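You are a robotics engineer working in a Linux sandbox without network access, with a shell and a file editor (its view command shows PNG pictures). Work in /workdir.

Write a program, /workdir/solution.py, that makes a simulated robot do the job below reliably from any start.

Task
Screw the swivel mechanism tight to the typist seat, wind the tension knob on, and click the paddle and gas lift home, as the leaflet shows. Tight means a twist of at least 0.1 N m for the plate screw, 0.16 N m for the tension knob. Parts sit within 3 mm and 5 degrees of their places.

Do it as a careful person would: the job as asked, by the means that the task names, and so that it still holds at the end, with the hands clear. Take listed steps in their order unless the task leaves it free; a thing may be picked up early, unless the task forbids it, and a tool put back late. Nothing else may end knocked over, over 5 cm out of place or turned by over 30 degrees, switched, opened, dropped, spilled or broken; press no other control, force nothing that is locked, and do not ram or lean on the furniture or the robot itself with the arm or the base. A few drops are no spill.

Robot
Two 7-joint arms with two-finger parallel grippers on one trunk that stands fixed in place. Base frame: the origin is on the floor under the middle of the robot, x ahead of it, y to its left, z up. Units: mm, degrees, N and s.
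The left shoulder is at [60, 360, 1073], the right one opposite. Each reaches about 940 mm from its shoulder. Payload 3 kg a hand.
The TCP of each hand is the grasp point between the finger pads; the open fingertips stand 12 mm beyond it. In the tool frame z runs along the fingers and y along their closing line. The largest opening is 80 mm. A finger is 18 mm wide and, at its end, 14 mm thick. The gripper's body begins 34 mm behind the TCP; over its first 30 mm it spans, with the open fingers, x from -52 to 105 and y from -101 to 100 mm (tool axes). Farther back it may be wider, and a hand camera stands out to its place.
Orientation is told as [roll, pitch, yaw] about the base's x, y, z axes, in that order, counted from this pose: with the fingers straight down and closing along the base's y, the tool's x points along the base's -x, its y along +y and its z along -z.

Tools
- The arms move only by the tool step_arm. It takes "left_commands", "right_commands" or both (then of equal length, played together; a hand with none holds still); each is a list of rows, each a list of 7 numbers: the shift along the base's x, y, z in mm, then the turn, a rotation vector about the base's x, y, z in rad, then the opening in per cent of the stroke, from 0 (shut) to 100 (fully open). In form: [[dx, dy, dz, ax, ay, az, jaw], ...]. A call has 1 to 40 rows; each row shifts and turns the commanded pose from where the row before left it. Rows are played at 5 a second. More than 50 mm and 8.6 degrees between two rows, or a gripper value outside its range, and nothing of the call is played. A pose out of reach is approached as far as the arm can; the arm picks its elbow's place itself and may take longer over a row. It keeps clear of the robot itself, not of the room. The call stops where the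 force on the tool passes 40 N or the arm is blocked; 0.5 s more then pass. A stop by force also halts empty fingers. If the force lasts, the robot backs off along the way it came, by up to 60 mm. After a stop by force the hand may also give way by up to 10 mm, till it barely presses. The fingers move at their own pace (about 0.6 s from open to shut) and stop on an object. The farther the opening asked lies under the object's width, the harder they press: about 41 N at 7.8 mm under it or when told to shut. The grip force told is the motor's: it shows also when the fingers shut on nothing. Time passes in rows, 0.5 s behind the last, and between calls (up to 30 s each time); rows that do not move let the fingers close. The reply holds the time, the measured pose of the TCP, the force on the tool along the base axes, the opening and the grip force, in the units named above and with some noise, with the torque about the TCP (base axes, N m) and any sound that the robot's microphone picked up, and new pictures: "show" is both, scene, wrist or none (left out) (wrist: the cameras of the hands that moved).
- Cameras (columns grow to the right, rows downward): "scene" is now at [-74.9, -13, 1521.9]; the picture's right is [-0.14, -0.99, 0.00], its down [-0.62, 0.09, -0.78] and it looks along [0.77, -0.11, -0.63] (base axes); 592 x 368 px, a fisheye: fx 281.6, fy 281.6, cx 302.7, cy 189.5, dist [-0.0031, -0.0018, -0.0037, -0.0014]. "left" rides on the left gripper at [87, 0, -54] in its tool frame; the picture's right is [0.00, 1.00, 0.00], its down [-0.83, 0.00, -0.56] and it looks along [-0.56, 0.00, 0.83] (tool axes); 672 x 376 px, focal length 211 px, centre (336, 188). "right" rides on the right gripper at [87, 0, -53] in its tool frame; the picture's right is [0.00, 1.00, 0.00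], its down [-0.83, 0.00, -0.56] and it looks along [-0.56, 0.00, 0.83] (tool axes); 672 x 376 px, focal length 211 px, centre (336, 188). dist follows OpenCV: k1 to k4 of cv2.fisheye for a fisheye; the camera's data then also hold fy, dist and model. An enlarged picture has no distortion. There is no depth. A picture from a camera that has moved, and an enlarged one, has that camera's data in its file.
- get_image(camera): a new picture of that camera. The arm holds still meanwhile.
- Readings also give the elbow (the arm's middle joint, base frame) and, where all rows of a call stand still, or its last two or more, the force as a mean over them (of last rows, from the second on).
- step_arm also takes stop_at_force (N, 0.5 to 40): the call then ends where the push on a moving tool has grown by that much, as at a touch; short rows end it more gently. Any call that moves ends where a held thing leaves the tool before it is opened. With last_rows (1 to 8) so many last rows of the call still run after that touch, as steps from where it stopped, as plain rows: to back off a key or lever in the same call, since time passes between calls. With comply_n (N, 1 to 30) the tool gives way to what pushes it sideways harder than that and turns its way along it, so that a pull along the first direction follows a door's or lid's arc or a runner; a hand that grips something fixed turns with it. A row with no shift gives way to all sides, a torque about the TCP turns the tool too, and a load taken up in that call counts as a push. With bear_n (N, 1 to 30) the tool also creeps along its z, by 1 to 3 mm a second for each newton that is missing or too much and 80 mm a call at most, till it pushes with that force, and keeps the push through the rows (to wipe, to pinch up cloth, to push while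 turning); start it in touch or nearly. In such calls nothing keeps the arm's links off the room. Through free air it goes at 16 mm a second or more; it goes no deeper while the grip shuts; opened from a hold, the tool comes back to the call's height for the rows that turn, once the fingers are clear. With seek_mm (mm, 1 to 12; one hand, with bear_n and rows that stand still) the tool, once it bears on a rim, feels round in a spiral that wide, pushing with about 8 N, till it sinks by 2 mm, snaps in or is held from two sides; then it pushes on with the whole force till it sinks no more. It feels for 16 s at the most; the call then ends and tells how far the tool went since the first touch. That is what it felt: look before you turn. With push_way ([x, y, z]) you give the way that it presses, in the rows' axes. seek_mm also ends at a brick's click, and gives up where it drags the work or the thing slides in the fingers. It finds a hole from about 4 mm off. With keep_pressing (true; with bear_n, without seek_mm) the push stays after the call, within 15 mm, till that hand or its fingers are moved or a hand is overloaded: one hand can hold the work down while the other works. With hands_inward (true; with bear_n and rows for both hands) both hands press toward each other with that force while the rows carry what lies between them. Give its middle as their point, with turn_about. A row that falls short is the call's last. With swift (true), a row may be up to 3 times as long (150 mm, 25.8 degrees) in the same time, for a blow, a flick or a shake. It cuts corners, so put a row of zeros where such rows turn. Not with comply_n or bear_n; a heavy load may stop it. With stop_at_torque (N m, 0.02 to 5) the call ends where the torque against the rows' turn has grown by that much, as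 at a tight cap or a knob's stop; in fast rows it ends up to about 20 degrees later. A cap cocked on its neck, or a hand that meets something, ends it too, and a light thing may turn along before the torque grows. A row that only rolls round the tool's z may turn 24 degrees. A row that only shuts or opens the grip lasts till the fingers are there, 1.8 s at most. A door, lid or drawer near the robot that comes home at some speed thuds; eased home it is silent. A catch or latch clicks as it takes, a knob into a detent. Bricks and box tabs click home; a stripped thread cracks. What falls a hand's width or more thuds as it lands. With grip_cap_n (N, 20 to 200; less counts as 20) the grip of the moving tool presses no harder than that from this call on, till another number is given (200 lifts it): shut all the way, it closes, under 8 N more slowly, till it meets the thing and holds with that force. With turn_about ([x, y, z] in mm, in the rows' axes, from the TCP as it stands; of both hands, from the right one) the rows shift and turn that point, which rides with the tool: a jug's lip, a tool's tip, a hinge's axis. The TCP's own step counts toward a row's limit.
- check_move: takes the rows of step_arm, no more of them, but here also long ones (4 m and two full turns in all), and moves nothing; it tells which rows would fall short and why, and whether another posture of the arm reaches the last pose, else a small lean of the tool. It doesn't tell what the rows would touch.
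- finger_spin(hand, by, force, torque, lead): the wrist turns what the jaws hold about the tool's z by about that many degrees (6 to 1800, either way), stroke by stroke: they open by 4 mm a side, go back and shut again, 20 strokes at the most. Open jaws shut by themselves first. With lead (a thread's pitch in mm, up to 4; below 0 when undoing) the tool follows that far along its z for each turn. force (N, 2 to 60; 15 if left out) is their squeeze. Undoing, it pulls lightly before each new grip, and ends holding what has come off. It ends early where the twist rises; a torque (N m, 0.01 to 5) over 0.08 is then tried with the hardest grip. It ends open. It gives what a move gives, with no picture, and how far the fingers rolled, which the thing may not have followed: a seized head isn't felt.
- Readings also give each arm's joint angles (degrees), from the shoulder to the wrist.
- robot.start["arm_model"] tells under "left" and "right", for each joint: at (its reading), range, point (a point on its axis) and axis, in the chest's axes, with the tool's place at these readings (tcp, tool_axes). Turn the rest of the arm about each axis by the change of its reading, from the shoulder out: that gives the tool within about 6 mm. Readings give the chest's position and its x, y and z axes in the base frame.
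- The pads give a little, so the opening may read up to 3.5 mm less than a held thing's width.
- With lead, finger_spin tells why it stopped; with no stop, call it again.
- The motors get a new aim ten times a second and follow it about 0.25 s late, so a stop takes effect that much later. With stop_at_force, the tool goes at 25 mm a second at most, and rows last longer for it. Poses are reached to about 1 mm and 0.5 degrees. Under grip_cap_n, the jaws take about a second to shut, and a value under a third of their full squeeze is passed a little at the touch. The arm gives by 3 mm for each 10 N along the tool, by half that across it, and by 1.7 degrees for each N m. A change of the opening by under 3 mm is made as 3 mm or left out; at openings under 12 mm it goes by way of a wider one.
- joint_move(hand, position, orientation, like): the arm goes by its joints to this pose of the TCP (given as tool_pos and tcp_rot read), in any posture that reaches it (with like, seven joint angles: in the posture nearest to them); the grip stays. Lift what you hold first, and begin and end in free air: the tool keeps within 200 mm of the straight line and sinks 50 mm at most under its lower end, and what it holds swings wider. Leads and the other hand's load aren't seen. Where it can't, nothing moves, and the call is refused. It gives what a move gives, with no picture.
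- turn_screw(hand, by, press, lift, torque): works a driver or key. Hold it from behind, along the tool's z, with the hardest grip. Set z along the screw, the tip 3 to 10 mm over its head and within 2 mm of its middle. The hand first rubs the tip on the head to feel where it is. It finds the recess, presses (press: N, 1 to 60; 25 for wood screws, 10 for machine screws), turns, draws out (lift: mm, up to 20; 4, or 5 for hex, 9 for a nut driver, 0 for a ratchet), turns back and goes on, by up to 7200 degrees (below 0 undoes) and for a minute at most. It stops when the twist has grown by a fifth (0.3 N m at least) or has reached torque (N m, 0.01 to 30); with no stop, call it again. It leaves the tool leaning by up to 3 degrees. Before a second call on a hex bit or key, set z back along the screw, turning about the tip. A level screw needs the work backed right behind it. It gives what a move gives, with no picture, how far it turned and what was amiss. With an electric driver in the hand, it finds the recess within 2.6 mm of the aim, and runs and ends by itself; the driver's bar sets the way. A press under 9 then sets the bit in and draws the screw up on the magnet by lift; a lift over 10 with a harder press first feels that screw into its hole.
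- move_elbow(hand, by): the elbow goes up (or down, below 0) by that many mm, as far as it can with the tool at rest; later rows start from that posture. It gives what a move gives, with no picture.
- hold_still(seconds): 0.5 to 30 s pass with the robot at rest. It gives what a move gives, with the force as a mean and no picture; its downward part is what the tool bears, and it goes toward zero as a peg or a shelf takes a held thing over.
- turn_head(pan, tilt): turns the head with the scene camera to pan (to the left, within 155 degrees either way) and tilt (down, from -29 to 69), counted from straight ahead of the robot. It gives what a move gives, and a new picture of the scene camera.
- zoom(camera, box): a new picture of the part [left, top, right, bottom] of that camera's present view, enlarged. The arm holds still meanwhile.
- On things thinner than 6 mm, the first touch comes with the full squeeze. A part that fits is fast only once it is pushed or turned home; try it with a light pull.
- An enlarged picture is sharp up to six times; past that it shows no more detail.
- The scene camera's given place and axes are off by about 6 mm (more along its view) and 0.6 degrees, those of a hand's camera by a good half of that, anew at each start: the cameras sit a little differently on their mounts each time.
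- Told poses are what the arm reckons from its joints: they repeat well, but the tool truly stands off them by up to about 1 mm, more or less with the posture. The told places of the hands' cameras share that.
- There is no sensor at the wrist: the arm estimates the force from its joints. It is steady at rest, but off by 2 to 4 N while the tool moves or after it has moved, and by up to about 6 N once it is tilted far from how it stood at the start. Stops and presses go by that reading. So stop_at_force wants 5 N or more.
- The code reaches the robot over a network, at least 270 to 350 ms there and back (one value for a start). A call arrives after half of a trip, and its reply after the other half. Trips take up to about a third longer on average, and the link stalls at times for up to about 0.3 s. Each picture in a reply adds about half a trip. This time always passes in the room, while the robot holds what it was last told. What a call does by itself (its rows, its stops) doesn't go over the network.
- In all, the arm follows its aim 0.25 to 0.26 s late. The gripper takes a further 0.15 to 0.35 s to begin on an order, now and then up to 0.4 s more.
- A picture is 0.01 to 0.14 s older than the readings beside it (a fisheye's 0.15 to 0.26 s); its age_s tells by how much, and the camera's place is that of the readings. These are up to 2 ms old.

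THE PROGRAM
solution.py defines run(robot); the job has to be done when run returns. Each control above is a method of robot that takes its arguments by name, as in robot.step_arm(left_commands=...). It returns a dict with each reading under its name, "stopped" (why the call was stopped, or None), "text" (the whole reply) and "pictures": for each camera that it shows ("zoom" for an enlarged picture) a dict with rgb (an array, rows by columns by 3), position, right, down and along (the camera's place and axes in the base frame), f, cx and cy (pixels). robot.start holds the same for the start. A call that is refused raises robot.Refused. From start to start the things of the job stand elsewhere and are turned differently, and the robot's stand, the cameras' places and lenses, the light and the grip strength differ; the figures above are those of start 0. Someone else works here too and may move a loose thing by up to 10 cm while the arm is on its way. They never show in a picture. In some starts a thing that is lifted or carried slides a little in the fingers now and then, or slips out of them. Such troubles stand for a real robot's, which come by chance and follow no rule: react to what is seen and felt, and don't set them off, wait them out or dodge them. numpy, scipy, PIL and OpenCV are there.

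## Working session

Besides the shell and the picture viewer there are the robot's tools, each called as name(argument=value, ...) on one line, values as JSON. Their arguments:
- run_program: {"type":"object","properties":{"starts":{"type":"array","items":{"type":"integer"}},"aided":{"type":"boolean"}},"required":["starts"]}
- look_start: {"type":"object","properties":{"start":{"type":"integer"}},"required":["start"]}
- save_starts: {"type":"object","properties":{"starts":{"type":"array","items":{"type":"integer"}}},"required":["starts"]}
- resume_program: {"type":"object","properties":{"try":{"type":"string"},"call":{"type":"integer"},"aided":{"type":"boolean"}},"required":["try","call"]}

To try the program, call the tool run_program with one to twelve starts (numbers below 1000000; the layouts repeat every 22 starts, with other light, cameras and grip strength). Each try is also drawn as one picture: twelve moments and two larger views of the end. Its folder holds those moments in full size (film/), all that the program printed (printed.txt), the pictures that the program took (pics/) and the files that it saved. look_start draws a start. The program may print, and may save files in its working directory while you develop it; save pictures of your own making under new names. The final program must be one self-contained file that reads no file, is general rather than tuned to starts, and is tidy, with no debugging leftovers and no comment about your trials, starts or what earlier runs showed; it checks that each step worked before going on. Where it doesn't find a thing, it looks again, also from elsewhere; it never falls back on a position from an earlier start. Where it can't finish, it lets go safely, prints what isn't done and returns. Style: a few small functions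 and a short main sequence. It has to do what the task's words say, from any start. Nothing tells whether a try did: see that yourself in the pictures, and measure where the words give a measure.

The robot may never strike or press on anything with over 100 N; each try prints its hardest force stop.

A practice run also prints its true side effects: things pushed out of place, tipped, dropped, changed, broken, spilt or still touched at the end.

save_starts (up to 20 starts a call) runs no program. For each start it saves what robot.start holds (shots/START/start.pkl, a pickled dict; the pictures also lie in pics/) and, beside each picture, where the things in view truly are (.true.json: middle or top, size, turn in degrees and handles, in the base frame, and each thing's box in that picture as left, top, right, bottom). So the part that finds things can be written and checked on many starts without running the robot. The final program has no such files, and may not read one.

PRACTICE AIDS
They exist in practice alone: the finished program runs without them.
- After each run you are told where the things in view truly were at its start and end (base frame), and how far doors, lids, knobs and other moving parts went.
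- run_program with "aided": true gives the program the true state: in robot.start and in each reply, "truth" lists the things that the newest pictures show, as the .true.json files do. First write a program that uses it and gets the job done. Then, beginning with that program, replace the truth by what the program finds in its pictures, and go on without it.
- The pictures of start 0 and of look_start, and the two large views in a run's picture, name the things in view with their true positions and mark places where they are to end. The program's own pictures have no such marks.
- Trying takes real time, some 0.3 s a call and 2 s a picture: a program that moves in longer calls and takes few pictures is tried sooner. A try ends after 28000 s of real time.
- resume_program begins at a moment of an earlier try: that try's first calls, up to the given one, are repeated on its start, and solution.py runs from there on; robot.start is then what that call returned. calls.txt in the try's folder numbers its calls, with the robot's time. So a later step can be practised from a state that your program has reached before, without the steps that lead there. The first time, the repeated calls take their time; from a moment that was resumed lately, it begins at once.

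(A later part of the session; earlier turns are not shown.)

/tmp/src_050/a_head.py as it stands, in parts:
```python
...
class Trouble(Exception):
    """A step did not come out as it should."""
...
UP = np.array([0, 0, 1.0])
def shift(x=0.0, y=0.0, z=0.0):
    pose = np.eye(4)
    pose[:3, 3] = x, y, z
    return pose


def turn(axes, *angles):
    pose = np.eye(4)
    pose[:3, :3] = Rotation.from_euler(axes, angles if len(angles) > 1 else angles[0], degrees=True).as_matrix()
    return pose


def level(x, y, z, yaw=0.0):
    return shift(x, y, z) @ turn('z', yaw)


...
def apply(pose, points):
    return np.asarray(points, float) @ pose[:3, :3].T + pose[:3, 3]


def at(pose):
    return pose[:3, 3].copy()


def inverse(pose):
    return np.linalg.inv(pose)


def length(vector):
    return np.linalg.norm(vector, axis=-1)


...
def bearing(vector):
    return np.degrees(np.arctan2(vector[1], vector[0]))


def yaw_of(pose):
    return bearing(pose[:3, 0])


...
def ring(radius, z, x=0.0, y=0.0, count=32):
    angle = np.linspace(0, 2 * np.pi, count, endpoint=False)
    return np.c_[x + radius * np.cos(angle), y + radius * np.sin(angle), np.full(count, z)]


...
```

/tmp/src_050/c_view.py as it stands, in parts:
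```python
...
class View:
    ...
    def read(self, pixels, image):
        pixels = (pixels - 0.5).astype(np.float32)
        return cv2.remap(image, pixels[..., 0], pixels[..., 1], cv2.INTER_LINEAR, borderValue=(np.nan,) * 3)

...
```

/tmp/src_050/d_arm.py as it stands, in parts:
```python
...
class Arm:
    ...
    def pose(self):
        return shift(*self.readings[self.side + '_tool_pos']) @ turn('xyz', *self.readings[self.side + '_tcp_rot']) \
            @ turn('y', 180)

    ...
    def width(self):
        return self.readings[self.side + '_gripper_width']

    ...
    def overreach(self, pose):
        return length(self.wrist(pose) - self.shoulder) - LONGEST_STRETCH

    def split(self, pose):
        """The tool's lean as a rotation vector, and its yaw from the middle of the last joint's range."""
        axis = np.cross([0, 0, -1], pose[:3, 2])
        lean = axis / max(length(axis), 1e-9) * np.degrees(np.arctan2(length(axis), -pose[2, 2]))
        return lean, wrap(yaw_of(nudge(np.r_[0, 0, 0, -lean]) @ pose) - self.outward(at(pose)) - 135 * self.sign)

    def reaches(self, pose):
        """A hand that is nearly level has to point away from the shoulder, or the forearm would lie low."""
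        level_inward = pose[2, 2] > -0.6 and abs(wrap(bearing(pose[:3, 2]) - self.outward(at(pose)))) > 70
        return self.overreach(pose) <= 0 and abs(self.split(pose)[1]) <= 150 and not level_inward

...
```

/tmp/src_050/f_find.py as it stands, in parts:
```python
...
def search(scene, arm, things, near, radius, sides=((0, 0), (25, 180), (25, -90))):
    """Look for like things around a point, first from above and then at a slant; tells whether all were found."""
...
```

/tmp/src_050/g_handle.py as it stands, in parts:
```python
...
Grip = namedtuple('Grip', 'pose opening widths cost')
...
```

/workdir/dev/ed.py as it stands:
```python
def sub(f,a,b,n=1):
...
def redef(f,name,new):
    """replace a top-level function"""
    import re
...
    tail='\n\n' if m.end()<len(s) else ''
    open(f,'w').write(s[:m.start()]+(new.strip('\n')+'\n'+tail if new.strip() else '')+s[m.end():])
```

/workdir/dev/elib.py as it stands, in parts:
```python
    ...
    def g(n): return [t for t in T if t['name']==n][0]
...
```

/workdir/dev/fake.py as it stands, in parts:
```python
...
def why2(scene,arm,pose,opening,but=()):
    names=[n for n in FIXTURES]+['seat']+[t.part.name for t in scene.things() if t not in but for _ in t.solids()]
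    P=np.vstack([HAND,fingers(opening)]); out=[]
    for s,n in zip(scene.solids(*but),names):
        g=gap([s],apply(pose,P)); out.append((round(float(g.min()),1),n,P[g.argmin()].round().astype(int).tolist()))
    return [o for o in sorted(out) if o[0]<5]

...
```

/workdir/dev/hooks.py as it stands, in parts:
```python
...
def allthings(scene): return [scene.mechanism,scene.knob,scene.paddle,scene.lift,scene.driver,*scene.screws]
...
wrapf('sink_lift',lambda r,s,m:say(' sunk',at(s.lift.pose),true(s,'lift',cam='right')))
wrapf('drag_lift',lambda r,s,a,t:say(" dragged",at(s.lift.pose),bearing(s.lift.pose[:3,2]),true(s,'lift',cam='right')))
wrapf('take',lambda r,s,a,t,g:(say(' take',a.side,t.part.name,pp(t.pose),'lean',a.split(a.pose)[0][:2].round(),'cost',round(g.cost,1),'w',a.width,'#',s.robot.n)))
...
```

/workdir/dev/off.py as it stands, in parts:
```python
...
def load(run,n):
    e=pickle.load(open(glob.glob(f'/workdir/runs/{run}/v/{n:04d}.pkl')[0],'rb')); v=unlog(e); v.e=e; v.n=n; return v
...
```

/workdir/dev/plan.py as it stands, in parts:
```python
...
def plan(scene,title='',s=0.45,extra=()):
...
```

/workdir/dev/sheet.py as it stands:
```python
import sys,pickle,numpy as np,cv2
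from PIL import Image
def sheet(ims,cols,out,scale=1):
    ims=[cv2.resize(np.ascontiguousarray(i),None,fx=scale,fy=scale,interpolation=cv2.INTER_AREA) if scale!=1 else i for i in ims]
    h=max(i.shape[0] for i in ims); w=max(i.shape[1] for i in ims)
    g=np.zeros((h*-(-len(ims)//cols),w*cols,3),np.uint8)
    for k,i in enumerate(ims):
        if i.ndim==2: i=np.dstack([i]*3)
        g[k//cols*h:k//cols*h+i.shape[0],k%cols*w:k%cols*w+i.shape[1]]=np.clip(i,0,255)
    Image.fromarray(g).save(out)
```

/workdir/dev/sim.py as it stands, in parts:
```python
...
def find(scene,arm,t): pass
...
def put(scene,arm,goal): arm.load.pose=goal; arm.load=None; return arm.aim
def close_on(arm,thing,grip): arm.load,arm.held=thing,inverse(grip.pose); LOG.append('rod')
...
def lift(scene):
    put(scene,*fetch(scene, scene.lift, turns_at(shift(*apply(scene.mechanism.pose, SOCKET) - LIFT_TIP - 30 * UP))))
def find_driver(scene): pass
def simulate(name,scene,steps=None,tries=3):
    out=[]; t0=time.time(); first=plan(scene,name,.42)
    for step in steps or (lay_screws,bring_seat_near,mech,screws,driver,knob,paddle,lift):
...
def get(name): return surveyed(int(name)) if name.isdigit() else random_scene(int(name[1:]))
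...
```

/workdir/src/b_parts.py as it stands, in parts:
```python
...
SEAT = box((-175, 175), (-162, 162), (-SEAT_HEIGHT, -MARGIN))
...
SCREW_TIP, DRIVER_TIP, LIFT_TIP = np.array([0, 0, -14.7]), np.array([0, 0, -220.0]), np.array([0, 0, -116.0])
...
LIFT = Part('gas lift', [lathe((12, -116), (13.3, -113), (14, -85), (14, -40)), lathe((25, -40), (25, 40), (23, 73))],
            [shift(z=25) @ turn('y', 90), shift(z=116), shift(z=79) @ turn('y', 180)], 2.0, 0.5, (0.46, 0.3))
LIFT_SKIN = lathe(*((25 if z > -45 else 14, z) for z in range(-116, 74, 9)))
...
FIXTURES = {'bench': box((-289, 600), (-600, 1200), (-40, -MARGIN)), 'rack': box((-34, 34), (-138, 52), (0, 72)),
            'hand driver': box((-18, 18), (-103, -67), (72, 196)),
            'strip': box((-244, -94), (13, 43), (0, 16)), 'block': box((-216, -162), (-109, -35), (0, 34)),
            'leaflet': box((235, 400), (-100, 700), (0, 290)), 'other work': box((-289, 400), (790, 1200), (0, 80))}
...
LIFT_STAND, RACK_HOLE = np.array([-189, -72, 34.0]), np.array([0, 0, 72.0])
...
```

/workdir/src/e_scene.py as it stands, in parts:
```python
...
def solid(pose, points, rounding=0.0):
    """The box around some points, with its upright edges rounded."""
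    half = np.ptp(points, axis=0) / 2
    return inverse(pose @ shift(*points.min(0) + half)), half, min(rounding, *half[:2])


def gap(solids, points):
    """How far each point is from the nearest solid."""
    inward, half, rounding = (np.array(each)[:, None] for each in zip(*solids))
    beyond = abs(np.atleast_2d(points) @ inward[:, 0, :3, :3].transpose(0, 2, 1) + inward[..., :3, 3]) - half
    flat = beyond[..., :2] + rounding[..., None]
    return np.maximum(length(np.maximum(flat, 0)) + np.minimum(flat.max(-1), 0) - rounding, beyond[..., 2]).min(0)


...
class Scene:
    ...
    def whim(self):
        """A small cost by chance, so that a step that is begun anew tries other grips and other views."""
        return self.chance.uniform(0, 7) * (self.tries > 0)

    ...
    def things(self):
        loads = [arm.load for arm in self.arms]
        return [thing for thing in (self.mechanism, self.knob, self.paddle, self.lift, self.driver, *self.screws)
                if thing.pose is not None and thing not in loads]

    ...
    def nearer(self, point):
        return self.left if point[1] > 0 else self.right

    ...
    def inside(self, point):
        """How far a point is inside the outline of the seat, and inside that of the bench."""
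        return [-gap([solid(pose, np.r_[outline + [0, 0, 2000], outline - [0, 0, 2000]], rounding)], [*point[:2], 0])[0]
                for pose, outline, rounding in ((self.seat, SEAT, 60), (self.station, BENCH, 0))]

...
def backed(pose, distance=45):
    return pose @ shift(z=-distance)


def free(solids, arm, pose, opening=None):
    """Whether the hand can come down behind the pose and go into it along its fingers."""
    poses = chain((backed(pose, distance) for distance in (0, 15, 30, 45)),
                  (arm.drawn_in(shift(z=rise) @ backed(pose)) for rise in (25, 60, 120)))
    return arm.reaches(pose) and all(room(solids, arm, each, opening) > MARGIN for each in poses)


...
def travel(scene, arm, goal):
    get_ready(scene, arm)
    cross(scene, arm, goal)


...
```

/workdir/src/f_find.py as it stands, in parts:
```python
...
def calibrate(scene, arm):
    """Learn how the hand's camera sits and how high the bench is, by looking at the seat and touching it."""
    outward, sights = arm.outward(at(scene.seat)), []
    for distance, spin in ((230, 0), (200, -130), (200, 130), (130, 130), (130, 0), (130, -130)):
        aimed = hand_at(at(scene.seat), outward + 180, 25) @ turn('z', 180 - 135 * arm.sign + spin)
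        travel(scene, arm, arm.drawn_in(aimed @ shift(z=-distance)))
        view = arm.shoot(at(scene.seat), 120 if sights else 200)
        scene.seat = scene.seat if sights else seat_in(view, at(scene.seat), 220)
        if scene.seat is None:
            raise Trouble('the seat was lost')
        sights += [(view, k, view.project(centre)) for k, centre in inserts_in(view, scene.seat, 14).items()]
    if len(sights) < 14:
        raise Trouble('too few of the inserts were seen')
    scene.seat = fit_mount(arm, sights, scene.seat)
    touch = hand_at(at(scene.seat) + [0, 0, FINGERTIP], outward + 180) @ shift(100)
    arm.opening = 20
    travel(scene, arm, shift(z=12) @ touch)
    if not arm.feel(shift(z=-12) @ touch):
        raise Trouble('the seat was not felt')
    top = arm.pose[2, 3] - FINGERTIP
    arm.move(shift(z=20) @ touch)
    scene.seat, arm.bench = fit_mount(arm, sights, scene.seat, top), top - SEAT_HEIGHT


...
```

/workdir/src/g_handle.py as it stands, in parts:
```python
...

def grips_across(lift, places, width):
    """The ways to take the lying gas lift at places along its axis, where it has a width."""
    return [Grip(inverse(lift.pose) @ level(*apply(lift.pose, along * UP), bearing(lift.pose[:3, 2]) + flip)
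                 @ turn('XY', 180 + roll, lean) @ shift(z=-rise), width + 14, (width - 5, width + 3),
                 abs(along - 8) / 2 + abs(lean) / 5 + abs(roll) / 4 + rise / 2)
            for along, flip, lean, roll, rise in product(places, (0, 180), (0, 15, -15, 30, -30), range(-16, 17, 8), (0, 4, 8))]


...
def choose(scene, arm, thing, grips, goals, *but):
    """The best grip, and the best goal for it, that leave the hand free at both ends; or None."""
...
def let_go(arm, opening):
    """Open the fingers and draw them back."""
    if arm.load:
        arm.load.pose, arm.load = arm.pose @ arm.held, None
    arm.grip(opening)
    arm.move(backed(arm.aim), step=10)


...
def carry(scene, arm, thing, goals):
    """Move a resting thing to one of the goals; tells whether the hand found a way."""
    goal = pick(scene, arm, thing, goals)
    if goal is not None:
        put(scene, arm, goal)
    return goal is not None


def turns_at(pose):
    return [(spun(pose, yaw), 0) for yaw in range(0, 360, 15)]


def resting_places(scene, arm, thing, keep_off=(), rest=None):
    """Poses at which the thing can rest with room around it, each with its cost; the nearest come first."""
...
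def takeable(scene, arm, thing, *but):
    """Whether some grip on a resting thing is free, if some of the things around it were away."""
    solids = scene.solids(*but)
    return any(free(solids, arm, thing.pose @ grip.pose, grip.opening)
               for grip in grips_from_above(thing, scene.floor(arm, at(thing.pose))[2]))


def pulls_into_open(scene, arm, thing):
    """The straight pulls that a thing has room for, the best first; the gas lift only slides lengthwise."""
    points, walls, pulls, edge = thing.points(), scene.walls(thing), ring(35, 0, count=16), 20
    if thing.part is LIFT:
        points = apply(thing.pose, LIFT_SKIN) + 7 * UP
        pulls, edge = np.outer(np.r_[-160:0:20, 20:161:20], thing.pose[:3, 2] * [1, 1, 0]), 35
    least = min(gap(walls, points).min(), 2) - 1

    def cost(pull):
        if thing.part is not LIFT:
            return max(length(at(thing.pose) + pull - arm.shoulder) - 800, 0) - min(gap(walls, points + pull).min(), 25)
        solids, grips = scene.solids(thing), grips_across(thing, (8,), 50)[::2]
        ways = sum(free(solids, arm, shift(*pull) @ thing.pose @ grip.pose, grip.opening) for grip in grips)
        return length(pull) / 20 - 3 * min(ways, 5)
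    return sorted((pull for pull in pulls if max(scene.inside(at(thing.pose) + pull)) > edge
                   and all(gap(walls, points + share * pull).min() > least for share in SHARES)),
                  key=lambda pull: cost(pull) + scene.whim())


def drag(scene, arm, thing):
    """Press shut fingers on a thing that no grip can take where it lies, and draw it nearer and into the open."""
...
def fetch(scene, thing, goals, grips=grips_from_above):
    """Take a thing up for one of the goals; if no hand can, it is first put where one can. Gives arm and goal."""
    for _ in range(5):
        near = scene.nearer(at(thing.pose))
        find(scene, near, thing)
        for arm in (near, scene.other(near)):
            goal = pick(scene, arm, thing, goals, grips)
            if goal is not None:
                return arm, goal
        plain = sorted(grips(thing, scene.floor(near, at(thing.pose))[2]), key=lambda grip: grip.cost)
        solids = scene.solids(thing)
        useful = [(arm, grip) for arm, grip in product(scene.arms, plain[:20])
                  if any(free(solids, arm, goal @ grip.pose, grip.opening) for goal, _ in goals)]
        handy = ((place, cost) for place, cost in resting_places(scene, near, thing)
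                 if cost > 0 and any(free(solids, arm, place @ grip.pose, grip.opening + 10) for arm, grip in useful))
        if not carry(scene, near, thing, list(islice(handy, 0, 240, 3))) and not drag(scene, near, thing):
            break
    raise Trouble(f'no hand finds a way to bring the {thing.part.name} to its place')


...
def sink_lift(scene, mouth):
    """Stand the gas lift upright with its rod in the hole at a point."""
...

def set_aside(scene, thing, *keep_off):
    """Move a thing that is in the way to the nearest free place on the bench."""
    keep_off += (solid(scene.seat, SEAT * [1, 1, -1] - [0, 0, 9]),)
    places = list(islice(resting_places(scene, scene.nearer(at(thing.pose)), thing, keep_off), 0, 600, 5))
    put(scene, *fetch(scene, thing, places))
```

View /workdir/my/a.png

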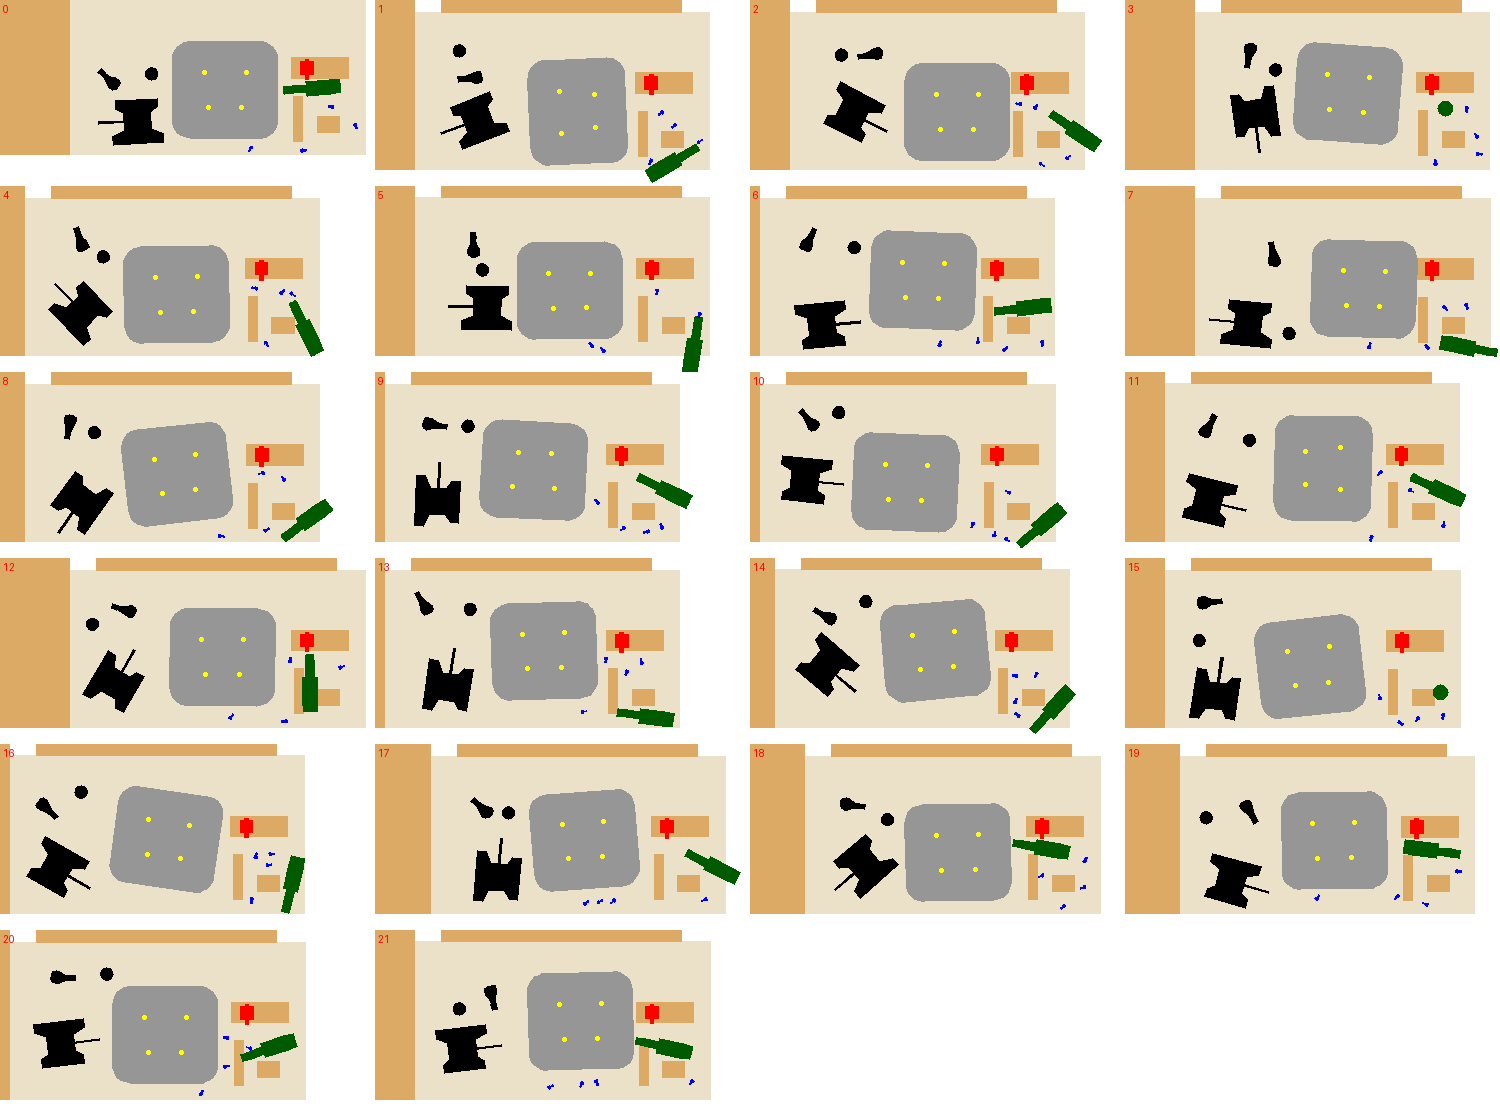

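```bash
cd /workdir; cat dev/ed.py; cat > /tmp/e.py <<'E'
exec(open('/workdir/dev/ed.py').read())
redef('g_handle','pulls_into_open','''def ways_to_take(scene, arm, pose):
    """How many of the plainer grips are free on the gas lift, if it lay at a pose."""
    solids = scene.solids(scene.lift)
    return sum(free(solids, arm, pose @ grip.pose, grip.opening) for grip in grips_across(scene.lift, (8, 18), 50)[::4])


def pulls_into_open(scene, arm, thing):
    """The straight pulls that a thing has room for, the best first; the gas lift only slides lengthwise."""
    points, walls, pulls, edge = thing.points(), scene.walls(thing), ring(35, 0, count=16), 20
    if thing.part is LIFT:
        points = apply(thing.pose, LIFT_SKIN) + 7 * UP
        pulls, edge = np.outer(np.r_[-160:0:20, 20:161:20], thing.pose[:3, 2] * [1, 1, 0]), 35
    least, costs = min(gap(walls, points).min(), 2) - 1, []
    for pull in pulls:
        end = shift(*pull) @ thing.pose
        if max(scene.inside(at(end))) > edge and all(gap(walls, points + share * pull).min() > least for share in SHARES):
            if thing.part is not LIFT:
                costs += [(max(length(at(end) - arm.shoulder) - 800, 0) - min(gap(walls, points + pull).min(), 25), pull)]
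            elif ways := ways_to_take(scene, arm, end):
                costs += [(length(pull) / 20 - 3 * min(ways, 5), pull)]
    return [pull for _, pull in sorted(costs, key=lambda each: each[0] + scene.whim())]
''')
redef('g_handle','drag_lift','''def drag_by_rod(scene, arm, lift):
    """Draw the lying gas lift, by the end of its rod, to where the fingers get round its middle."""
    solids, end, goals = scene.solids(lift), shift(*apply(lift.pose, LIFT_TIP + 10 * UP)), []
    for move in product(range(-60, 61, 20), range(-60, 61, 20), [0], range(-30, 31, 10)):
        poses = [end @ level(*share * np.array(move)) @ inverse(end) @ lift.pose for share in (0.3, 0.6, 1)]
        if min(scene.inside(point)[1] for point in apply(poses[-1], [-30 * UP, 50 * UP])) > 20 \\
                and all(gap(solids, apply(pose, LIFT_SKIN) + 7 * UP).min() > 1 for pose in poses):
            if ways := ways_to_take(scene, arm, poses[-1]):
                goals.append((poses[-1], length(move) / 20 - min(ways, 20)))
    choice = choose(scene, arm, lift, grips_across(lift, (-95, -106, -75), 27), goals)
    if choice is not None:
        grip, goal = choice
        arm.opening = grip.opening
        travel(scene, arm, backed(lift.pose @ grip.pose))
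        close_on(arm, lift, grip)
        arm.move(shift(z=10) @ arm.aim, *(shift(z=rise) @ goal @ grip.pose for rise in (14, 3)), step=3)
        let_go(arm, grip.opening)
    return choice is not None


def draw_out(scene, arm, thing):
    """Tells whether the hand found a way to draw a thing into the open."""
    return drag(scene, arm, thing) or (thing.part is LIFT and drag_by_rod(scene, arm, thing))
''')
sub('g_handle',"and not drag(scene, near, thing):","and not draw_out(scene, near, thing):")
redef('g_handle','set_aside','''def set_aside(scene, thing, *keep_off):
    """Move a thing that is in the way to the nearest free place on the bench, or at least to where it can be taken."""
    arm = scene.nearer(at(thing.pose))
    find(scene, arm, thing)
    keep_off += (solid(scene.seat, SEAT * [1, 1, -1] - [0, 0, 9]),)
    if carry(scene, arm, thing, list(islice(resting_places(scene, arm, thing, keep_off), 0, 600, 5))):
        return
    if thing.part is LIFT and takeable(scene, arm, thing):
        sink_lift(scene, apply(scene.station, LIFT_STAND))
    elif draw_out(scene, arm, thing):
        find(scene, arm, thing)
    else:
        raise Trouble(f'no free place for the {thing.part.name}')
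''')
sub('f_find',"shift(z=-12) @ touch","shift(z=-25) @ touch")
E
python3 /tmp/e.py; sed -i "s/wrapf('drag_lift'/wrapf('drag_by_rod'/" dev/hooks.py
cat >> dev/sim.py <<'E'
E
python3 - <<'E'
p='/workdir/dev/sim.py'; s=open(p).read()
s=s.replace("def find_driver(scene): pass","def find_driver(scene): pass\ndef sink_lift(scene,mouth):\n    arm,goal=fetch(scene, scene.lift, turns_at(shift(*mouth - LIFT_TIP - 30 * UP))); put(scene,arm,goal); LOG.append('BLOCK')")
open(p,'w').write(s)
E
head -5 dev/off.py
(OMP_NUM_THREADS=1 python3 dev/sim.py 0 12 13 14 6 > /tmp/s1.txt &  OMP_NUM_THREADS=1 python3 dev/sim.py 7 18 19 20 21 > /tmp/s2.txt; wait); cat /tmp/s1.txt /tmp/s2.txt
```

```text
def sub(f,a,b,n=1):
    f='/workdir/'+f.replace('/workdir/',''); s=open(f).read(); assert s.count(a)>=1,(f,a); open(f,'w').write(s.replace(a,b,n))
def redef(f,name,new):
    """replace a top-level function"""
    import re
    f='/workdir/'+f.replace('/workdir/',''); s=open(f).read(); m=re.search(r'^def '+name+r'\(.*?(?=^\S|\Z)',s,re.S|re.M); assert m,name
    tail='\n\n' if m.end()<len(s) else ''
    open(f,'w').write(s[:m.start()]+(new.strip('\n')+'\n'+tail if new.strip() else '')+s[m.end():])
# offline helpers: loads the sources
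import sys,glob,pickle; sys.path.insert(0,'/workdir/dev')
for f in sorted(glob.glob('/workdir/src/*.py')): exec(compile(open(f).read(),f,'exec'))
from sheet import sheet
np.set_printoptions(precision=2, suppress=True, linewidth=200)
0 FAIL lift 39 r:s(0) r:s(30) r:s(0) r:s(14)|seat[-101    0]|l:knob(8) l:knob(0)|l:paddle(2) l:paddle(10)|drag gas lift False !no hand finds a way to bring the gas lift to its place|drag gas lift False !no hand finds a way to bring the gas lift to its place|drag gas lift False !no hand finds a way to bring the gas lift to its place
12 ok 32 r:s(0) r:s(26) r:s(13) seat[ 0 30] r:s(35)|seat[-94   0]|l:knob(8) l:knob(0)|l:paddle(21) l:paddle(10)|drag gas lift True r:lift(11)
13 ok 30 r:s(1) r:s(29) r:s(6) seat[ 0 30] l:mechanism(-15) drag knob True l:knob(18) seat[ 0 30] seat[ 0 30] r:s(7)|seat[-115    0] seat[   0 -104]|l:knob(0)|l:paddle(24) l:paddle(10)|r:lift(5)
14 ok 22 r:s(25) r:s(2) r:s(6) seat[ 0 30] r:s(24)|seat[-116    0]|l:knob(26) l:knob(0)|l:paddle(17) l:paddle(7)|r:lift(5)
6 ok 13 r:s(0) r:s(46) r:s(0) r:s(1)|seat[-110    0]|l:knob(8) l:knob(8)|l:paddle(21) l:paddle(10)|r:lift(11)
7 FAIL lift 42 r:s(1) r:s(0) r:s(1) r:s(5)|seat[-83   0]|l:knob(0)|l:paddle(10) r:paddle(17)|drag gas lift True drag gas lift False !no hand finds a way to bring the gas lift to its place|drag gas lift False !no hand finds a way to bring the gas lift to its place|drag gas lift False !no hand finds a way to bring the gas lift to its place
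18 ok 53 r:s(0) r:s(0) r:s(17) drag gas lift True drag gas lift True drag gas lift True drag gas lift True drag gas lift True !no hand finds a way to bring the gas lift to its place|r:s(15)|seat[-63   0]|l:knob(0)|l:paddle(18) l:paddle(2)|r:lift(9)
19 ok 18 r:s(23) r:s(1) r:s(0) r:s(11)|seat[-103    0]|l:knob(0)|l:paddle(2)|drag gas lift True r:lift(11)
20 ok 30 r:s(6) r:s(8) seat[ 0 30] r:s(8) drag s True r:s(26)|seat[-76   0] seat[  0 -58]|l:knob(18) l:knob(0)|l:paddle(21) l:paddle(7)|r:lift(16)
21 ok 17 r:s(22) r:s(4) r:s(10) r:s(11)|seat[-121    0]|l:knob(0)|l:paddle(2)|drag gas lift True r:lift(0)Traceback (most recent call last):
  File "/tmp/e.py", line 2, in <module>
    redef('g_handle','pulls_into_open','''def ways_to_take(scene, arm, pose):
    ~~~~~^^^^^^^^^^^^^^^^^^^^^^^^^^^^^^^^^^^^^^^^^^^^^^^^^^^^^^^^^^^^^^^^^^^^
        """How many of the plainer grips are free on the gas lift, if it lay at a pose."""
        ^^^^^^^^^^^^^^^^^^^^^^^^^^^^^^^^^^^^^^^^^^^^^^^^^^^^^^^^^^^^^^^^^^^^^^^^^^^^^^^^^^
    ...<18 lines>...
        return [pull for _, pull in sorted(costs, key=lambda each: each[0] + scene.whim())]
        ^^^^^^^^^^^^^^^^^^^^^^^^^^^^^^^^^^^^^^^^^^^^^^^^^^^^^^^^^^^^^^^^^^^^^^^^^^^^^^^^^^^
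    ''')
    ^^^^
  File "<string>", line 6, in redef
FileNotFoundError: [Errno 2] No such file or directory: '/workdir/g_handle'
```

```bash
cd /workdir; cat > dev/ed.py <<'E'
def _p(f):
    f=f.replace('/workdir/','')
    return '/workdir/'+(f if '/' in f or f.endswith('.py') else f'src/{f}.py')
def sub(f,a,b,n=1):
    f=_p(f); s=open(f).read(); assert s.count(a)>=1,(f,a); open(f,'w').write(s.replace(a,b,n))
def redef(f,name,new):
    """replace a top-level function"""
    import re
    f=_p(f); s=open(f).read(); m=re.search(r'^def '+name+r'\(.*?(?=^\S|\Z)',s,re.S|re.M); assert m,name
    tail='\n\n' if m.end()<len(s) else ''
    open(f,'w').write(s[:m.start()]+(new.strip('\n')+'\n'+tail if new.strip() else '')+s[m.end():])
E
python3 /tmp/e.py; python3 --version
(OMP_NUM_THREADS=1 python3 dev/sim.py 0 12 13 14 6 > /tmp/s1.txt &  OMP_NUM_THREADS=1 python3 dev/sim.py 7 18 19 20 21 > /tmp/s2.txt; wait); cat /tmp/s1.txt /tmp/s2.txt
```

```text
Python 3.13.15
0 FAIL lift 61 r:s(0) r:s(30) r:s(0) r:s(14)|seat[-101    0]|l:knob(8) l:knob(0)|l:paddle(2) l:paddle(10)|drag gas lift False !no hand finds a way to bring the gas lift to its place|drag gas lift False !no hand finds a way to bring the gas lift to its place|drag gas lift False !no hand finds a way to bring the gas lift to its place
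12 ok 32 r:s(0) r:s(26) r:s(13) seat[ 0 30] r:s(35)|seat[-94   0]|l:knob(8) l:knob(0)|l:paddle(21) l:paddle(10)|drag gas lift True r:lift(11)
13 ok 28 r:s(1) r:s(29) r:s(6) seat[ 0 30] l:mechanism(-15) drag knob True l:knob(18) seat[ 0 30] seat[ 0 30] r:s(7)|seat[-115    0] seat[   0 -104]|l:knob(8) l:knob(0)|l:paddle(24) l:paddle(10)|r:lift(5)
14 ok 20 r:s(25) r:s(2) r:s(6) seat[ 0 30] r:s(24)|seat[-116    0]|l:knob(26) l:knob(0)|l:paddle(17) l:paddle(7)|r:lift(5)
6 ok 13 r:s(0) r:s(46) r:s(0) r:s(1)|seat[-110    0]|l:knob(8) l:knob(8)|l:paddle(21) l:paddle(10)|r:lift(11)
7 FAIL lift 39 r:s(1) r:s(0) r:s(1) r:s(5)|seat[-83   0]|l:knob(0)|l:paddle(10) r:paddle(17)|drag gas lift False !no hand finds a way to bring the gas lift to its place|drag gas lift False !no hand finds a way to bring the gas lift to its place|drag gas lift False !no hand finds a way to bring the gas lift to its place
18 ok 21 r:s(0) r:s(0) r:s(17) drag gas lift True r:s(12)|seat[-63   0]|l:knob(0)|l:paddle(18) l:paddle(2)|r:lift(13)
19 ok 17 r:s(23) r:s(1) r:s(0) r:s(11)|seat[-103    0]|l:knob(0)|l:paddle(2)|drag gas lift True r:lift(9)
20 ok 29 r:s(6) r:s(8) seat[ 0 30] r:s(8) drag s True r:s(26)|seat[-76   0] seat[  0 -58]|l:knob(18) l:knob(0)|l:paddle(21) l:paddle(7)|r:lift(16)
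21 ok 16 r:s(22) r:s(4) r:s(10) r:s(11)|seat[-121    0]|l:knob(0)|l:paddle(2)|drag gas lift True r:lift(9)
```

```bash
cd /workdir; cat > /tmp/q.py <<'E'
import sys; sys.argv=['x']
exec(open('/workdir/dev/sim.py').read())
for k in (0,7):
    s=simulate(str(k),get(str(k)),(lay_screws,bring_seat_near,mech,screws,driver,knob,paddle))
    pickle.dump([(t.pose,t.fitted) for t in allthings(s)]+[s.seat],open(f'/tmp/st{k}.pkl','wb'))
    lift,arm=s.lift,s.right
    print('lift',at(lift.pose)-at(s.station),bearing(lift.pose[:3,2]),'ways',ways_to_take(s,arm,lift.pose), 'pulls',pulls_into_open(s,arm,lift)[:4])
    solids=s.solids(lift)
    for along in (-106,-95,-75,8,18,28):
        G=grips_across(lift,(along,),27 if along<-50 else 50)
        print(along,sum(free(solids,arm,lift.pose@g.pose,g.opening) for g in G),len(G),[why2(s,arm,lift.pose@g.pose,g.opening,(lift,)) for g in sorted(G,key=lambda g:g.cost)[:2]])
    end=shift(*apply(lift.pose, LIFT_TIP + 10 * UP)); n=[0,0,0]
    for move in product(range(-60, 61, 20), range(-60, 61, 20), [0], range(-30, 31, 10)):
        poses = [end @ level(*share * np.array(move)) @ inverse(end) @ lift.pose for share in (0.3, 0.6, 1)]
        if min(s.inside(point)[1] for point in apply(poses[-1], [-30 * UP, 50 * UP])) > 20:
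            n[0]+=1
            if all(gap(solids, apply(pose, LIFT_SKIN) + 7 * UP).min() > 1 for pose in poses):
                n[1]+=1; w=ways_to_take(s,arm,poses[-1]); n[2]+=w>0
                print('   ',move,w)
    print(n)
E
OMP_NUM_THREADS=1 python3 /tmp/q.py | cut -c1-260 | awk '/^    /{c++; if(c>12) next} !/^    /{c=0} {print}'
```

```text
0 ok 13 r:s(0) r:s(30) r:s(0) r:s(14)|seat[-101    0]|l:knob(8) l:knob(0)|l:paddle(2) l:paddle(10)
lift [-66.12 -38.42  25.26] -85.61738212093894 ways 0 pulls []
-106 0 150 [[(-9.4, 'driver', [62, -80, -106]), (0.4, 'rack', [18, -40, -34])], [(0.4, 'rack', [-18, 40, -34])]]
-95 0 150 [[(-9.9, 'driver', [62, -80, -106]), (-9.5, 'rack', [18, -54, -34]), (1.7, 'strip', [9, 34, 12])], [(-9.5, 'rack', [-18, 54, -34]), (1.7, 'strip', [-9, -34, 12])]]
-75 0 150 [[(-12.6, 'rack', [18, -81, -34]), (-10.4, 'driver', [35, -80, -106]), (-3.1, 'strip', [0, 34, 12])], [(-12.6, 'rack', [-18, 54, -34]), (-3.1, 'strip', [-9, -34, 12]), (0.0, 'driver', [-20, 60, -100])]]
8 0 150 [[(-26.8, 'rack', [9, -58, -20]), (-1.1, 'hand driver', [35, -80, -106]), (-0.9, 'driver', [-28, -48, -170])], [(-26.8, 'rack', [-9, 58, -20]), (-0.9, 'driver', [28, 48, -170]), (-0.8, 'hand driver', [-27, 48, -170])]]
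18 0 150 [[(-26.8, 'rack', [0, -58, -20]), (-4.7, 'hand driver', [20, -60, -65]), (4.3, 'driver', [-28, -48, -170])], [(-26.8, 'rack', [-9, 58, -20]), (-4.7, 'hand driver', [-20, 60, -65]), (4.3, 'driver', [28, 48, -170])]]
28 0 150 [[(-26.8, 'rack', [-9, -58, -20]), (-14.7, 'hand driver', [20, -60, -65])], [(-26.8, 'rack', [-9, 58, -20]), (-14.7, 'hand driver', [-20, 60, -65])]]
    (-60, -60, 0, 0) 0
    (-60, -60, 0, 10) 3
    (-60, -60, 0, 20) 0
    (-60, -40, 0, 0) 0
    (-60, -40, 0, 10) 0
    (-60, -40, 0, 20) 0
    (-60, -20, 0, 0) 0
    (-60, -20, 0, 10) 0
    (-60, -20, 0, 20) 0
    (-60, 0, 0, 0) 0
    (-60, 0, 0, 10) 1
    (-40, -60, 0, -10) 0
[343, 57, np.int64(19)]
7 ok 11 r:s(1) r:s(0) r:s(1) r:s(5)|seat[-83   0]|l:knob(0)|l:paddle(10) r:paddle(17)
lift [-259.25 -102.52   21.87] 79.291187474104 ways 0 pulls []
-106 150 150 [[], []]
-95 150 150 [[], []]
-75 150 150 [[], []]
8 0 150 [[(-7.0, 'block', [9, 48, -6])], [(-7.0, 'block', [-9, -48, -6])]]
18 0 150 [[(-8.0, 'block', [9, 48, -6])], [(-8.0, 'block', [-9, -48, -6])]]
28 0 150 [[(-9.1, 'block', [9, 48, -6])], [(-9.1, 'block', [-9, -48, -6])]]
[124, 0, 0]
```

```bash
cd /workdir; cat > /tmp/q.py <<'E'
import sys; sys.argv=['x']
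exec(open('/workdir/dev/sim.py').read())
def st(k):
    s=get(str(k)); D=pickle.load(open(f'/tmp/st{k}.pkl','rb'))
    for t,(p,f) in zip(allthings(s),D): t.pose,t.fitted=p,f
    s.seat=D[-1]; return s
s=st(7); lift,arm=s.lift,s.right
names=[n for n in FIXTURES]+['seat']+[t.part.name for t in s.things() if t is not lift for _ in t.solids()]
print(sorted((round(gap([o],apply(lift.pose,LIFT_SKIN)+7*UP).min(),1),n) for o,n in zip(s.solids(lift),names))[:4], at(s.station), arm.bench)
s=st(0); lift,arm=s.lift,s.right
for g in sorted(grips_across(lift,(-106,),27),key=lambda g:g.cost)[:40]:
    p=lift.pose@g.pose; print(round(g.cost-57,1),arm.reaches(p),round(arm.overreach(p)),round(yaw_of(p)),arm.split(p)[0].round()[:2],[o[:2] for o in why2(s,arm,p,g.opening,(lift,))],[o[:2] for o in why2(s,arm,backed(p),g.opening,(lift,))])
E
OMP_NUM_THREADS=1 python3 /tmp/q.py | cut -c1-200
```

```text
[(np.float64(-1.7), 'bench'), (np.float64(5.2), 'block'), (np.float64(41.2), 'strip'), (np.float64(79.6), 'paddle')] [ 803.97 -362.74  740.2 ] 740.2
0.0 True -72 -86 [-0.  0.] [(-9.4, 'driver'), (0.4, 'rack')] [(-9.4, 'driver')]
0.0 True -72 94 [ 0. -0.] [(0.4, 'rack')] []
2.0 True -44 -86 [-1.  8.] [(-13.8, 'driver'), (-3.2, 'paddle'), (0.7, 'rack')] [(-13.9, 'driver')]
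2.0 True -72 -86 [-0.  0.] [(-9.4, 'driver'), (0.4, 'rack')] [(-9.4, 'driver')]
2.0 True -97 -86 [ 1. -8.] [(-10.6, 'driver'), (-2.7, 'paddle'), (1.0, 'rack')] [(-9.6, 'driver'), (0.6, 'paddle')]
2.0 True -97 94 [ 1. -8.] [(-2.7, 'paddle'), (1.0, 'rack')] [(0.6, 'paddle')]
2.0 True -72 94 [ 0. -0.] [(0.4, 'rack')] []
2.0 True -44 94 [-1.  8.] [(-3.2, 'paddle'), (0.7, 'rack'), (2.7, 'driver')] []
3.0 True -68 -86 [-15.  -1.] [(0.4, 'driver'), (2.5, 'seat'), (2.7, 'paddle')] []
3.0 True -69 -86 [15.  1.] [(-10.0, 'driver'), (-6.7, 'rack')] [(-9.9, 'driver'), (2.2, 'rack')]
3.0 True -69 94 [15.  1.] [(-6.7, 'rack'), (-5.7, 'driver')] [(-5.8, 'driver'), (2.2, 'rack')]
3.0 True -68 94 [-15.  -1.] [(-5.7, 'seat'), (2.7, 'paddle')] []
4.0 True -14 -86 [-1. 16.] [(-12.1, 'driver'), (-1.2, 'paddle'), (0.6, 'driver'), (1.0, 'rack')] [(-0.3, 'driver')]
4.0 True -44 -86 [-1.  8.] [(-13.9, 'driver'), (-1.8, 'paddle'), (0.8, 'rack')] [(-13.9, 'driver')]
4.0 True -73 -86 [-0.  0.] [(-9.4, 'driver'), (0.4, 'rack'), (2.5, 'paddle')] [(-9.4, 'driver')]
4.0 True -98 -86 [ 1. -8.] [(-10.7, 'driver'), (-0.5, 'paddle'), (1.0, 'rack')] [(-9.0, 'driver'), (4.6, 'paddle')]
4.0 True -118 -86 [  1. -16.] [(0.9, 'driver'), (1.0, 'rack')] [(-1.9, 'paddle')]
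4.0 True -118 94 [  1. -16.] [(1.0, 'rack')] [(-1.9, 'paddle')]
4.0 True -98 94 [ 1. -8.] [(-0.5, 'paddle'), (1.0, 'rack')] [(4.6, 'paddle')]
4.0 True -73 94 [ 0. -0.] [(0.4, 'rack'), (2.5, 'paddle')] []
4.0 True -44 94 [-1.  8.] [(-1.8, 'paddle'), (0.8, 'rack'), (2.7, 'driver')] []
4.0 True -14 94 [-1. 16.] [(-1.2, 'paddle'), (-0.6, 'driver'), (1.0, 'rack')] [(-1.7, 'driver')]
5.0 True -41 -83 [-16.   7.] [(-0.2, 'seat'), (1.7, 'driver'), (3.4, 'paddle')] []
5.0 True -69 -86 [-15.  -1.] [(1.4, 'driver'), (4.5, 'seat')] []
5.0 True -93 -88 [-14.  -9.] [(-0.2, 'seat'), (3.1, 'paddle')] [(-4.2, 'paddle')]
5.0 True -42 -88 [14.  9.] [(-18.8, 'driver'), (-6.5, 'rack'), (3.5, 'driver')] [(-15.4, 'driver'), (-3.3, 'rack')]
5.0 True -70 -86 [15.  1.] [(-9.9, 'driver'), (-7.8, 'rack')] [(-9.8, 'driver'), (4.3, 'rack')]
5.0 True -94 -83 [16. -7.] [(-13.0, 'driver'), (-7.1, 'rack')] [(-12.4, 'driver')]
5.0 True -94 97 [16. -7.] [(-7.1, 'rack')] [(-5.5, 'driver')]
5.0 True -70 94 [15.  1.] [(-7.8, 'rack'), (-1.8, 'driver')] [(-6.9, 'driver'), (4.3, 'rack')]
5.0 True -42 92 [14.  9.] [(-18.8, 'driver'), (-6.5, 'rack'), (3.5, 'driver')] [(-15.4, 'driver'), (-3.3, 'rack'), (1.8, 'driver')]
5.0 True -93 92 [-14.  -9.] [(-7.8, 'seat'), (-1.2, 'paddle'), (2.3, 'mechanism'), (3.1, 'paddle'), (3.3, 'mechanism')] [(-4.2, 'paddle')]
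5.0 True -69 94 [-15.  -1.] [(-1.9, 'seat')] []
5.0 True -41 97 [-16.   7.] [(-7.8, 'seat'), (3.4, 'paddle')] []
6.0 True -13 -86 [-1. 16.] [(-11.0, 'driver'), (-0.1, 'paddle'), (1.1, 'rack'), (1.4, 'driver')] [(-1.4, 'driver')]
6.0 True -44 -86 [-1.  8.] [(-13.9, 'driver'), (0.8, 'paddle'), (0.8, 'rack')] [(-14.0, 'driver')]
6.0 True -99 -86 [ 1. -8.] [(-10.7, 'driver'), (2.5, 'rack'), (3.5, 'paddle')] [(-8.4, 'driver')]
6.0 True -120 -86 [  1. -16.] [(2.0, 'driver'), (4.8, 'rack')] [(-2.6, 'paddle')]
6.0 True -59 -86 [-30.  -2.] [(-14.5, 'seat'), (0.6, 'paddle')] [(-3.9, 'paddle'), (3.4, 'paddle'), (4.4, 'seat')]
6.0 True -62 -86 [30.  2.] [(-13.1, 'rack'), (-10.1, 'driver'), (-3.3, 'hand driver'), (-1.3, 'driver')] [(-12.1, 'driver'), (-6.2, 'hand driver'), (-5.3, 'driver'), (1.3, 'rack')]
```

```bash
cd /workdir; cat > /tmp/e.py <<'E'
exec(open('/workdir/dev/ed.py').read())
sub('g_handle',"solids, end, goals = scene.solids(lift), shift","walls, end, goals = scene.walls(lift), shift")
sub('g_handle',"all(gap(solids, apply(pose, LIFT_SKIN) + 7 * UP).min() > 1 for pose in poses)","all(gap(walls, apply(pose, LIFT_SKIN) + 7 * UP).min() > 1 for pose in poses)")
sub('g_handle',"(-95, -106, -75), 27","(-75, -95, -104, -111), 27")
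redef('g_handle','grips_across','''def grips_across(lift, places, width):
    """The ways to take the lying gas lift at places along its axis, where it has a width."""
    ways = product(places, (0, 180), (0, 7, -7, 15, -15, 30, -30), range(-16, 17, 8), (0, 4, 8))
    return [Grip(inverse(lift.pose) @ level(*apply(lift.pose, along * UP), bearing(lift.pose[:3, 2]) + flip)
                 @ turn('XY', 180 + roll, lean) @ shift(z=-rise), width + 14, (width - 5, width + 3),
                 abs(along - 8) / 2 + abs(lean) / 5 + abs(roll) / 4 + rise / 2) for along, flip, lean, roll, rise in ways]
''')
sub('g_handle',"grips_across(scene.lift, (8, 18), 50)[::4]","grips_across(scene.lift, (8, 18), 50)[::7]")
E
python3 /tmp/e.py
(OMP_NUM_THREADS=1 python3 dev/sim.py 0 12 r1 r2 r3 r4 r5 r6 r7 r8 > /tmp/s1.txt &  OMP_NUM_THREADS=1 python3 dev/sim.py 7 18 r11 r12 r13 r14 r15 r16 r17 r18 > /tmp/s2.txt; wait); cat /tmp/s1.txt /tmp/s2.txt | cut -c1-330
```

```text
Still running in the background as job /tmp/bash_jobs.1000/4312d36dfe30 (pid 6027).
```

```bash
cat /tmp/bash_jobs.1000/4312d36dfe30/rc 2>/dev/null; cat /tmp/s1.txt /tmp/s2.txt | cut -c1-330; ps aux | grep sim.py | head -3
```

```text
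0 ok 27 r:s(0) r:s(30) r:s(0) r:s(14)|seat[-101    0]|l:knob(8) l:knob(0)|l:paddle(2) l:paddle(10)|drag gas lift False rod r:lift(8)
12 ok 30 r:s(0) r:s(26) r:s(13) seat[ 0 30] r:s(35)|seat[-94   0]|l:knob(8) l:knob(0)|l:paddle(21) l:paddle(10)|drag gas lift True r:lift(4)
r1 FAIL lay_screws 129 drag s True drag s True drag s True drag s True drag s True drag s True drag s True drag s True drag s True !a s could not be laid ready|drag s True drag s True drag s True drag s True drag s True drag s True drag s True drag s True drag s True !a s could not be laid ready|drag s True drag s True drag s Tr
r2 FAIL lay_screws 139 drag s True drag s True drag s True drag s True drag s True drag s True drag s True drag s True drag s True !a s could not be laid ready|drag s True drag s True drag s True drag s True drag s True drag s True drag s True drag s True drag s True !a s could not be laid ready|drag s True drag s True drag s Tr
r3 FAIL lay_screws 127 drag s True drag s True drag s True drag s True drag s True drag s True drag s True drag s True drag s True !a s could not be laid ready|drag s True drag s True drag s True drag s True drag s True drag s True drag s True drag s True drag s True !a s could not be laid ready|drag s True drag s True drag s Tr
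r4 FAIL lay_screws 85 drag s True drag s True drag s True drag s True drag s True drag s True drag s True drag s True drag s True !a s could not be laid ready|drag s True drag s True drag s True drag s True drag s True drag s True drag s True drag s True drag s True !a s could not be laid ready|drag s True drag s True drag s Tru
r5 FAIL lay_screws 136 drag s True drag s True drag s True drag s True drag s True drag s True drag s True drag s True drag s True !a s could not be laid ready|drag s True drag s True drag s True drag s True drag s True drag s True drag s True drag s True drag s True !a s could not be laid ready|drag s True drag s True drag s Tr
7 ok 20 r:s(1) r:s(0) r:s(1) r:s(5)|seat[-83   0]|l:knob(0)|l:paddle(10) r:paddle(17)|drag gas lift False rod r:lift(0)
18 ok 20 r:s(0) r:s(0) r:s(17) drag gas lift True r:s(12)|seat[-63   0]|l:knob(0)|l:paddle(18) l:paddle(2)|r:lift(9)
r11 FAIL lay_screws 140 drag s True drag s True drag s True drag s True drag s True drag s True drag s True drag s True drag s True !a s could not be laid ready|drag s True drag s True drag s True drag s True drag s True drag s True drag s True drag s True drag s True !a s could not be laid ready|drag s True drag s True drag s T
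r12 FAIL lay_screws 130 drag s True drag s True drag s True drag s True drag s True drag s True drag s True drag s True drag s True !a s could not be laid ready|drag s True drag s True drag s True drag s True drag s True drag s True drag s True drag s True drag s True !a s could not be laid ready|drag s True drag s True drag s T
r13 FAIL lay_screws 97 drag s True drag s True drag s True drag s True drag s True drag s True drag s True drag s True drag s True !a s could not be laid ready|drag s True drag s True drag s True drag s True drag s True drag s True drag s True drag s True drag s True !a s could not be laid ready|drag s True drag s True drag s Tr
r14 FAIL lay_screws 110 drag s False r:lift(5) BLOCK drag s False r:lift(0) drag s True drag s True drag s True drag s True drag s True drag s True drag s True !a s could not be laid ready|drag s True drag s True drag s True drag s True drag s True drag s True drag s True drag s True drag s True !a s could not be laid ready|drag
r15 FAIL lay_screws 110 drag s True drag s True drag s True drag s True drag s True drag s True drag s True drag s True drag s True !a s could not be laid ready|drag s True drag s True drag s True drag s True drag s True drag s True drag s True drag s True drag s True !a s could not be laid ready|drag s True drag s True drag s T
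agent     6160  0.0  0.0   4320  2660 ?        S    13:16   0:00 grep sim.py
```

```bash
cd /workdir; kill -- -$(cat /tmp/bash_jobs.1000/4312d36dfe30/pid) 2>/dev/null; pkill -f dev/sim.py; cat > /tmp/q.py <<'E'
exec(open('/workdir/dev/plan.py').read())
print([(round(s.left.bench-740,1),round(s.right.bench-740,1)) for s in map(surveyed,range(22))])
E
python3 /tmp/q.py | sed 's/np.float64//g'
```

```text
[((0.3), (-0.4)), ((-0.6), (-1.1)), ((-0.4), (-0.2)), ((-0.3), (-0.1)), ((-0.2), (0.6)), ((0.0), (-0.4)), ((0.1), (0.0)), ((-0.6), (0.2)), ((0.2), (-0.5)), ((0.2), (-0.1)), ((-0.2), (0.1)), ((-0.8), (0.1)), ((-0.2), (-0.1)), ((-0.4), (-0.7)), ((-0.2), (0.0)), ((0.0), (-0.5)), ((-0.4), (0.3)), ((-0.6), (-0.2)), ((-0.5), (-0.8)), ((0.0), (-0.1)), ((0.1), (-0.3)), ((0.5), (0.1))]
```

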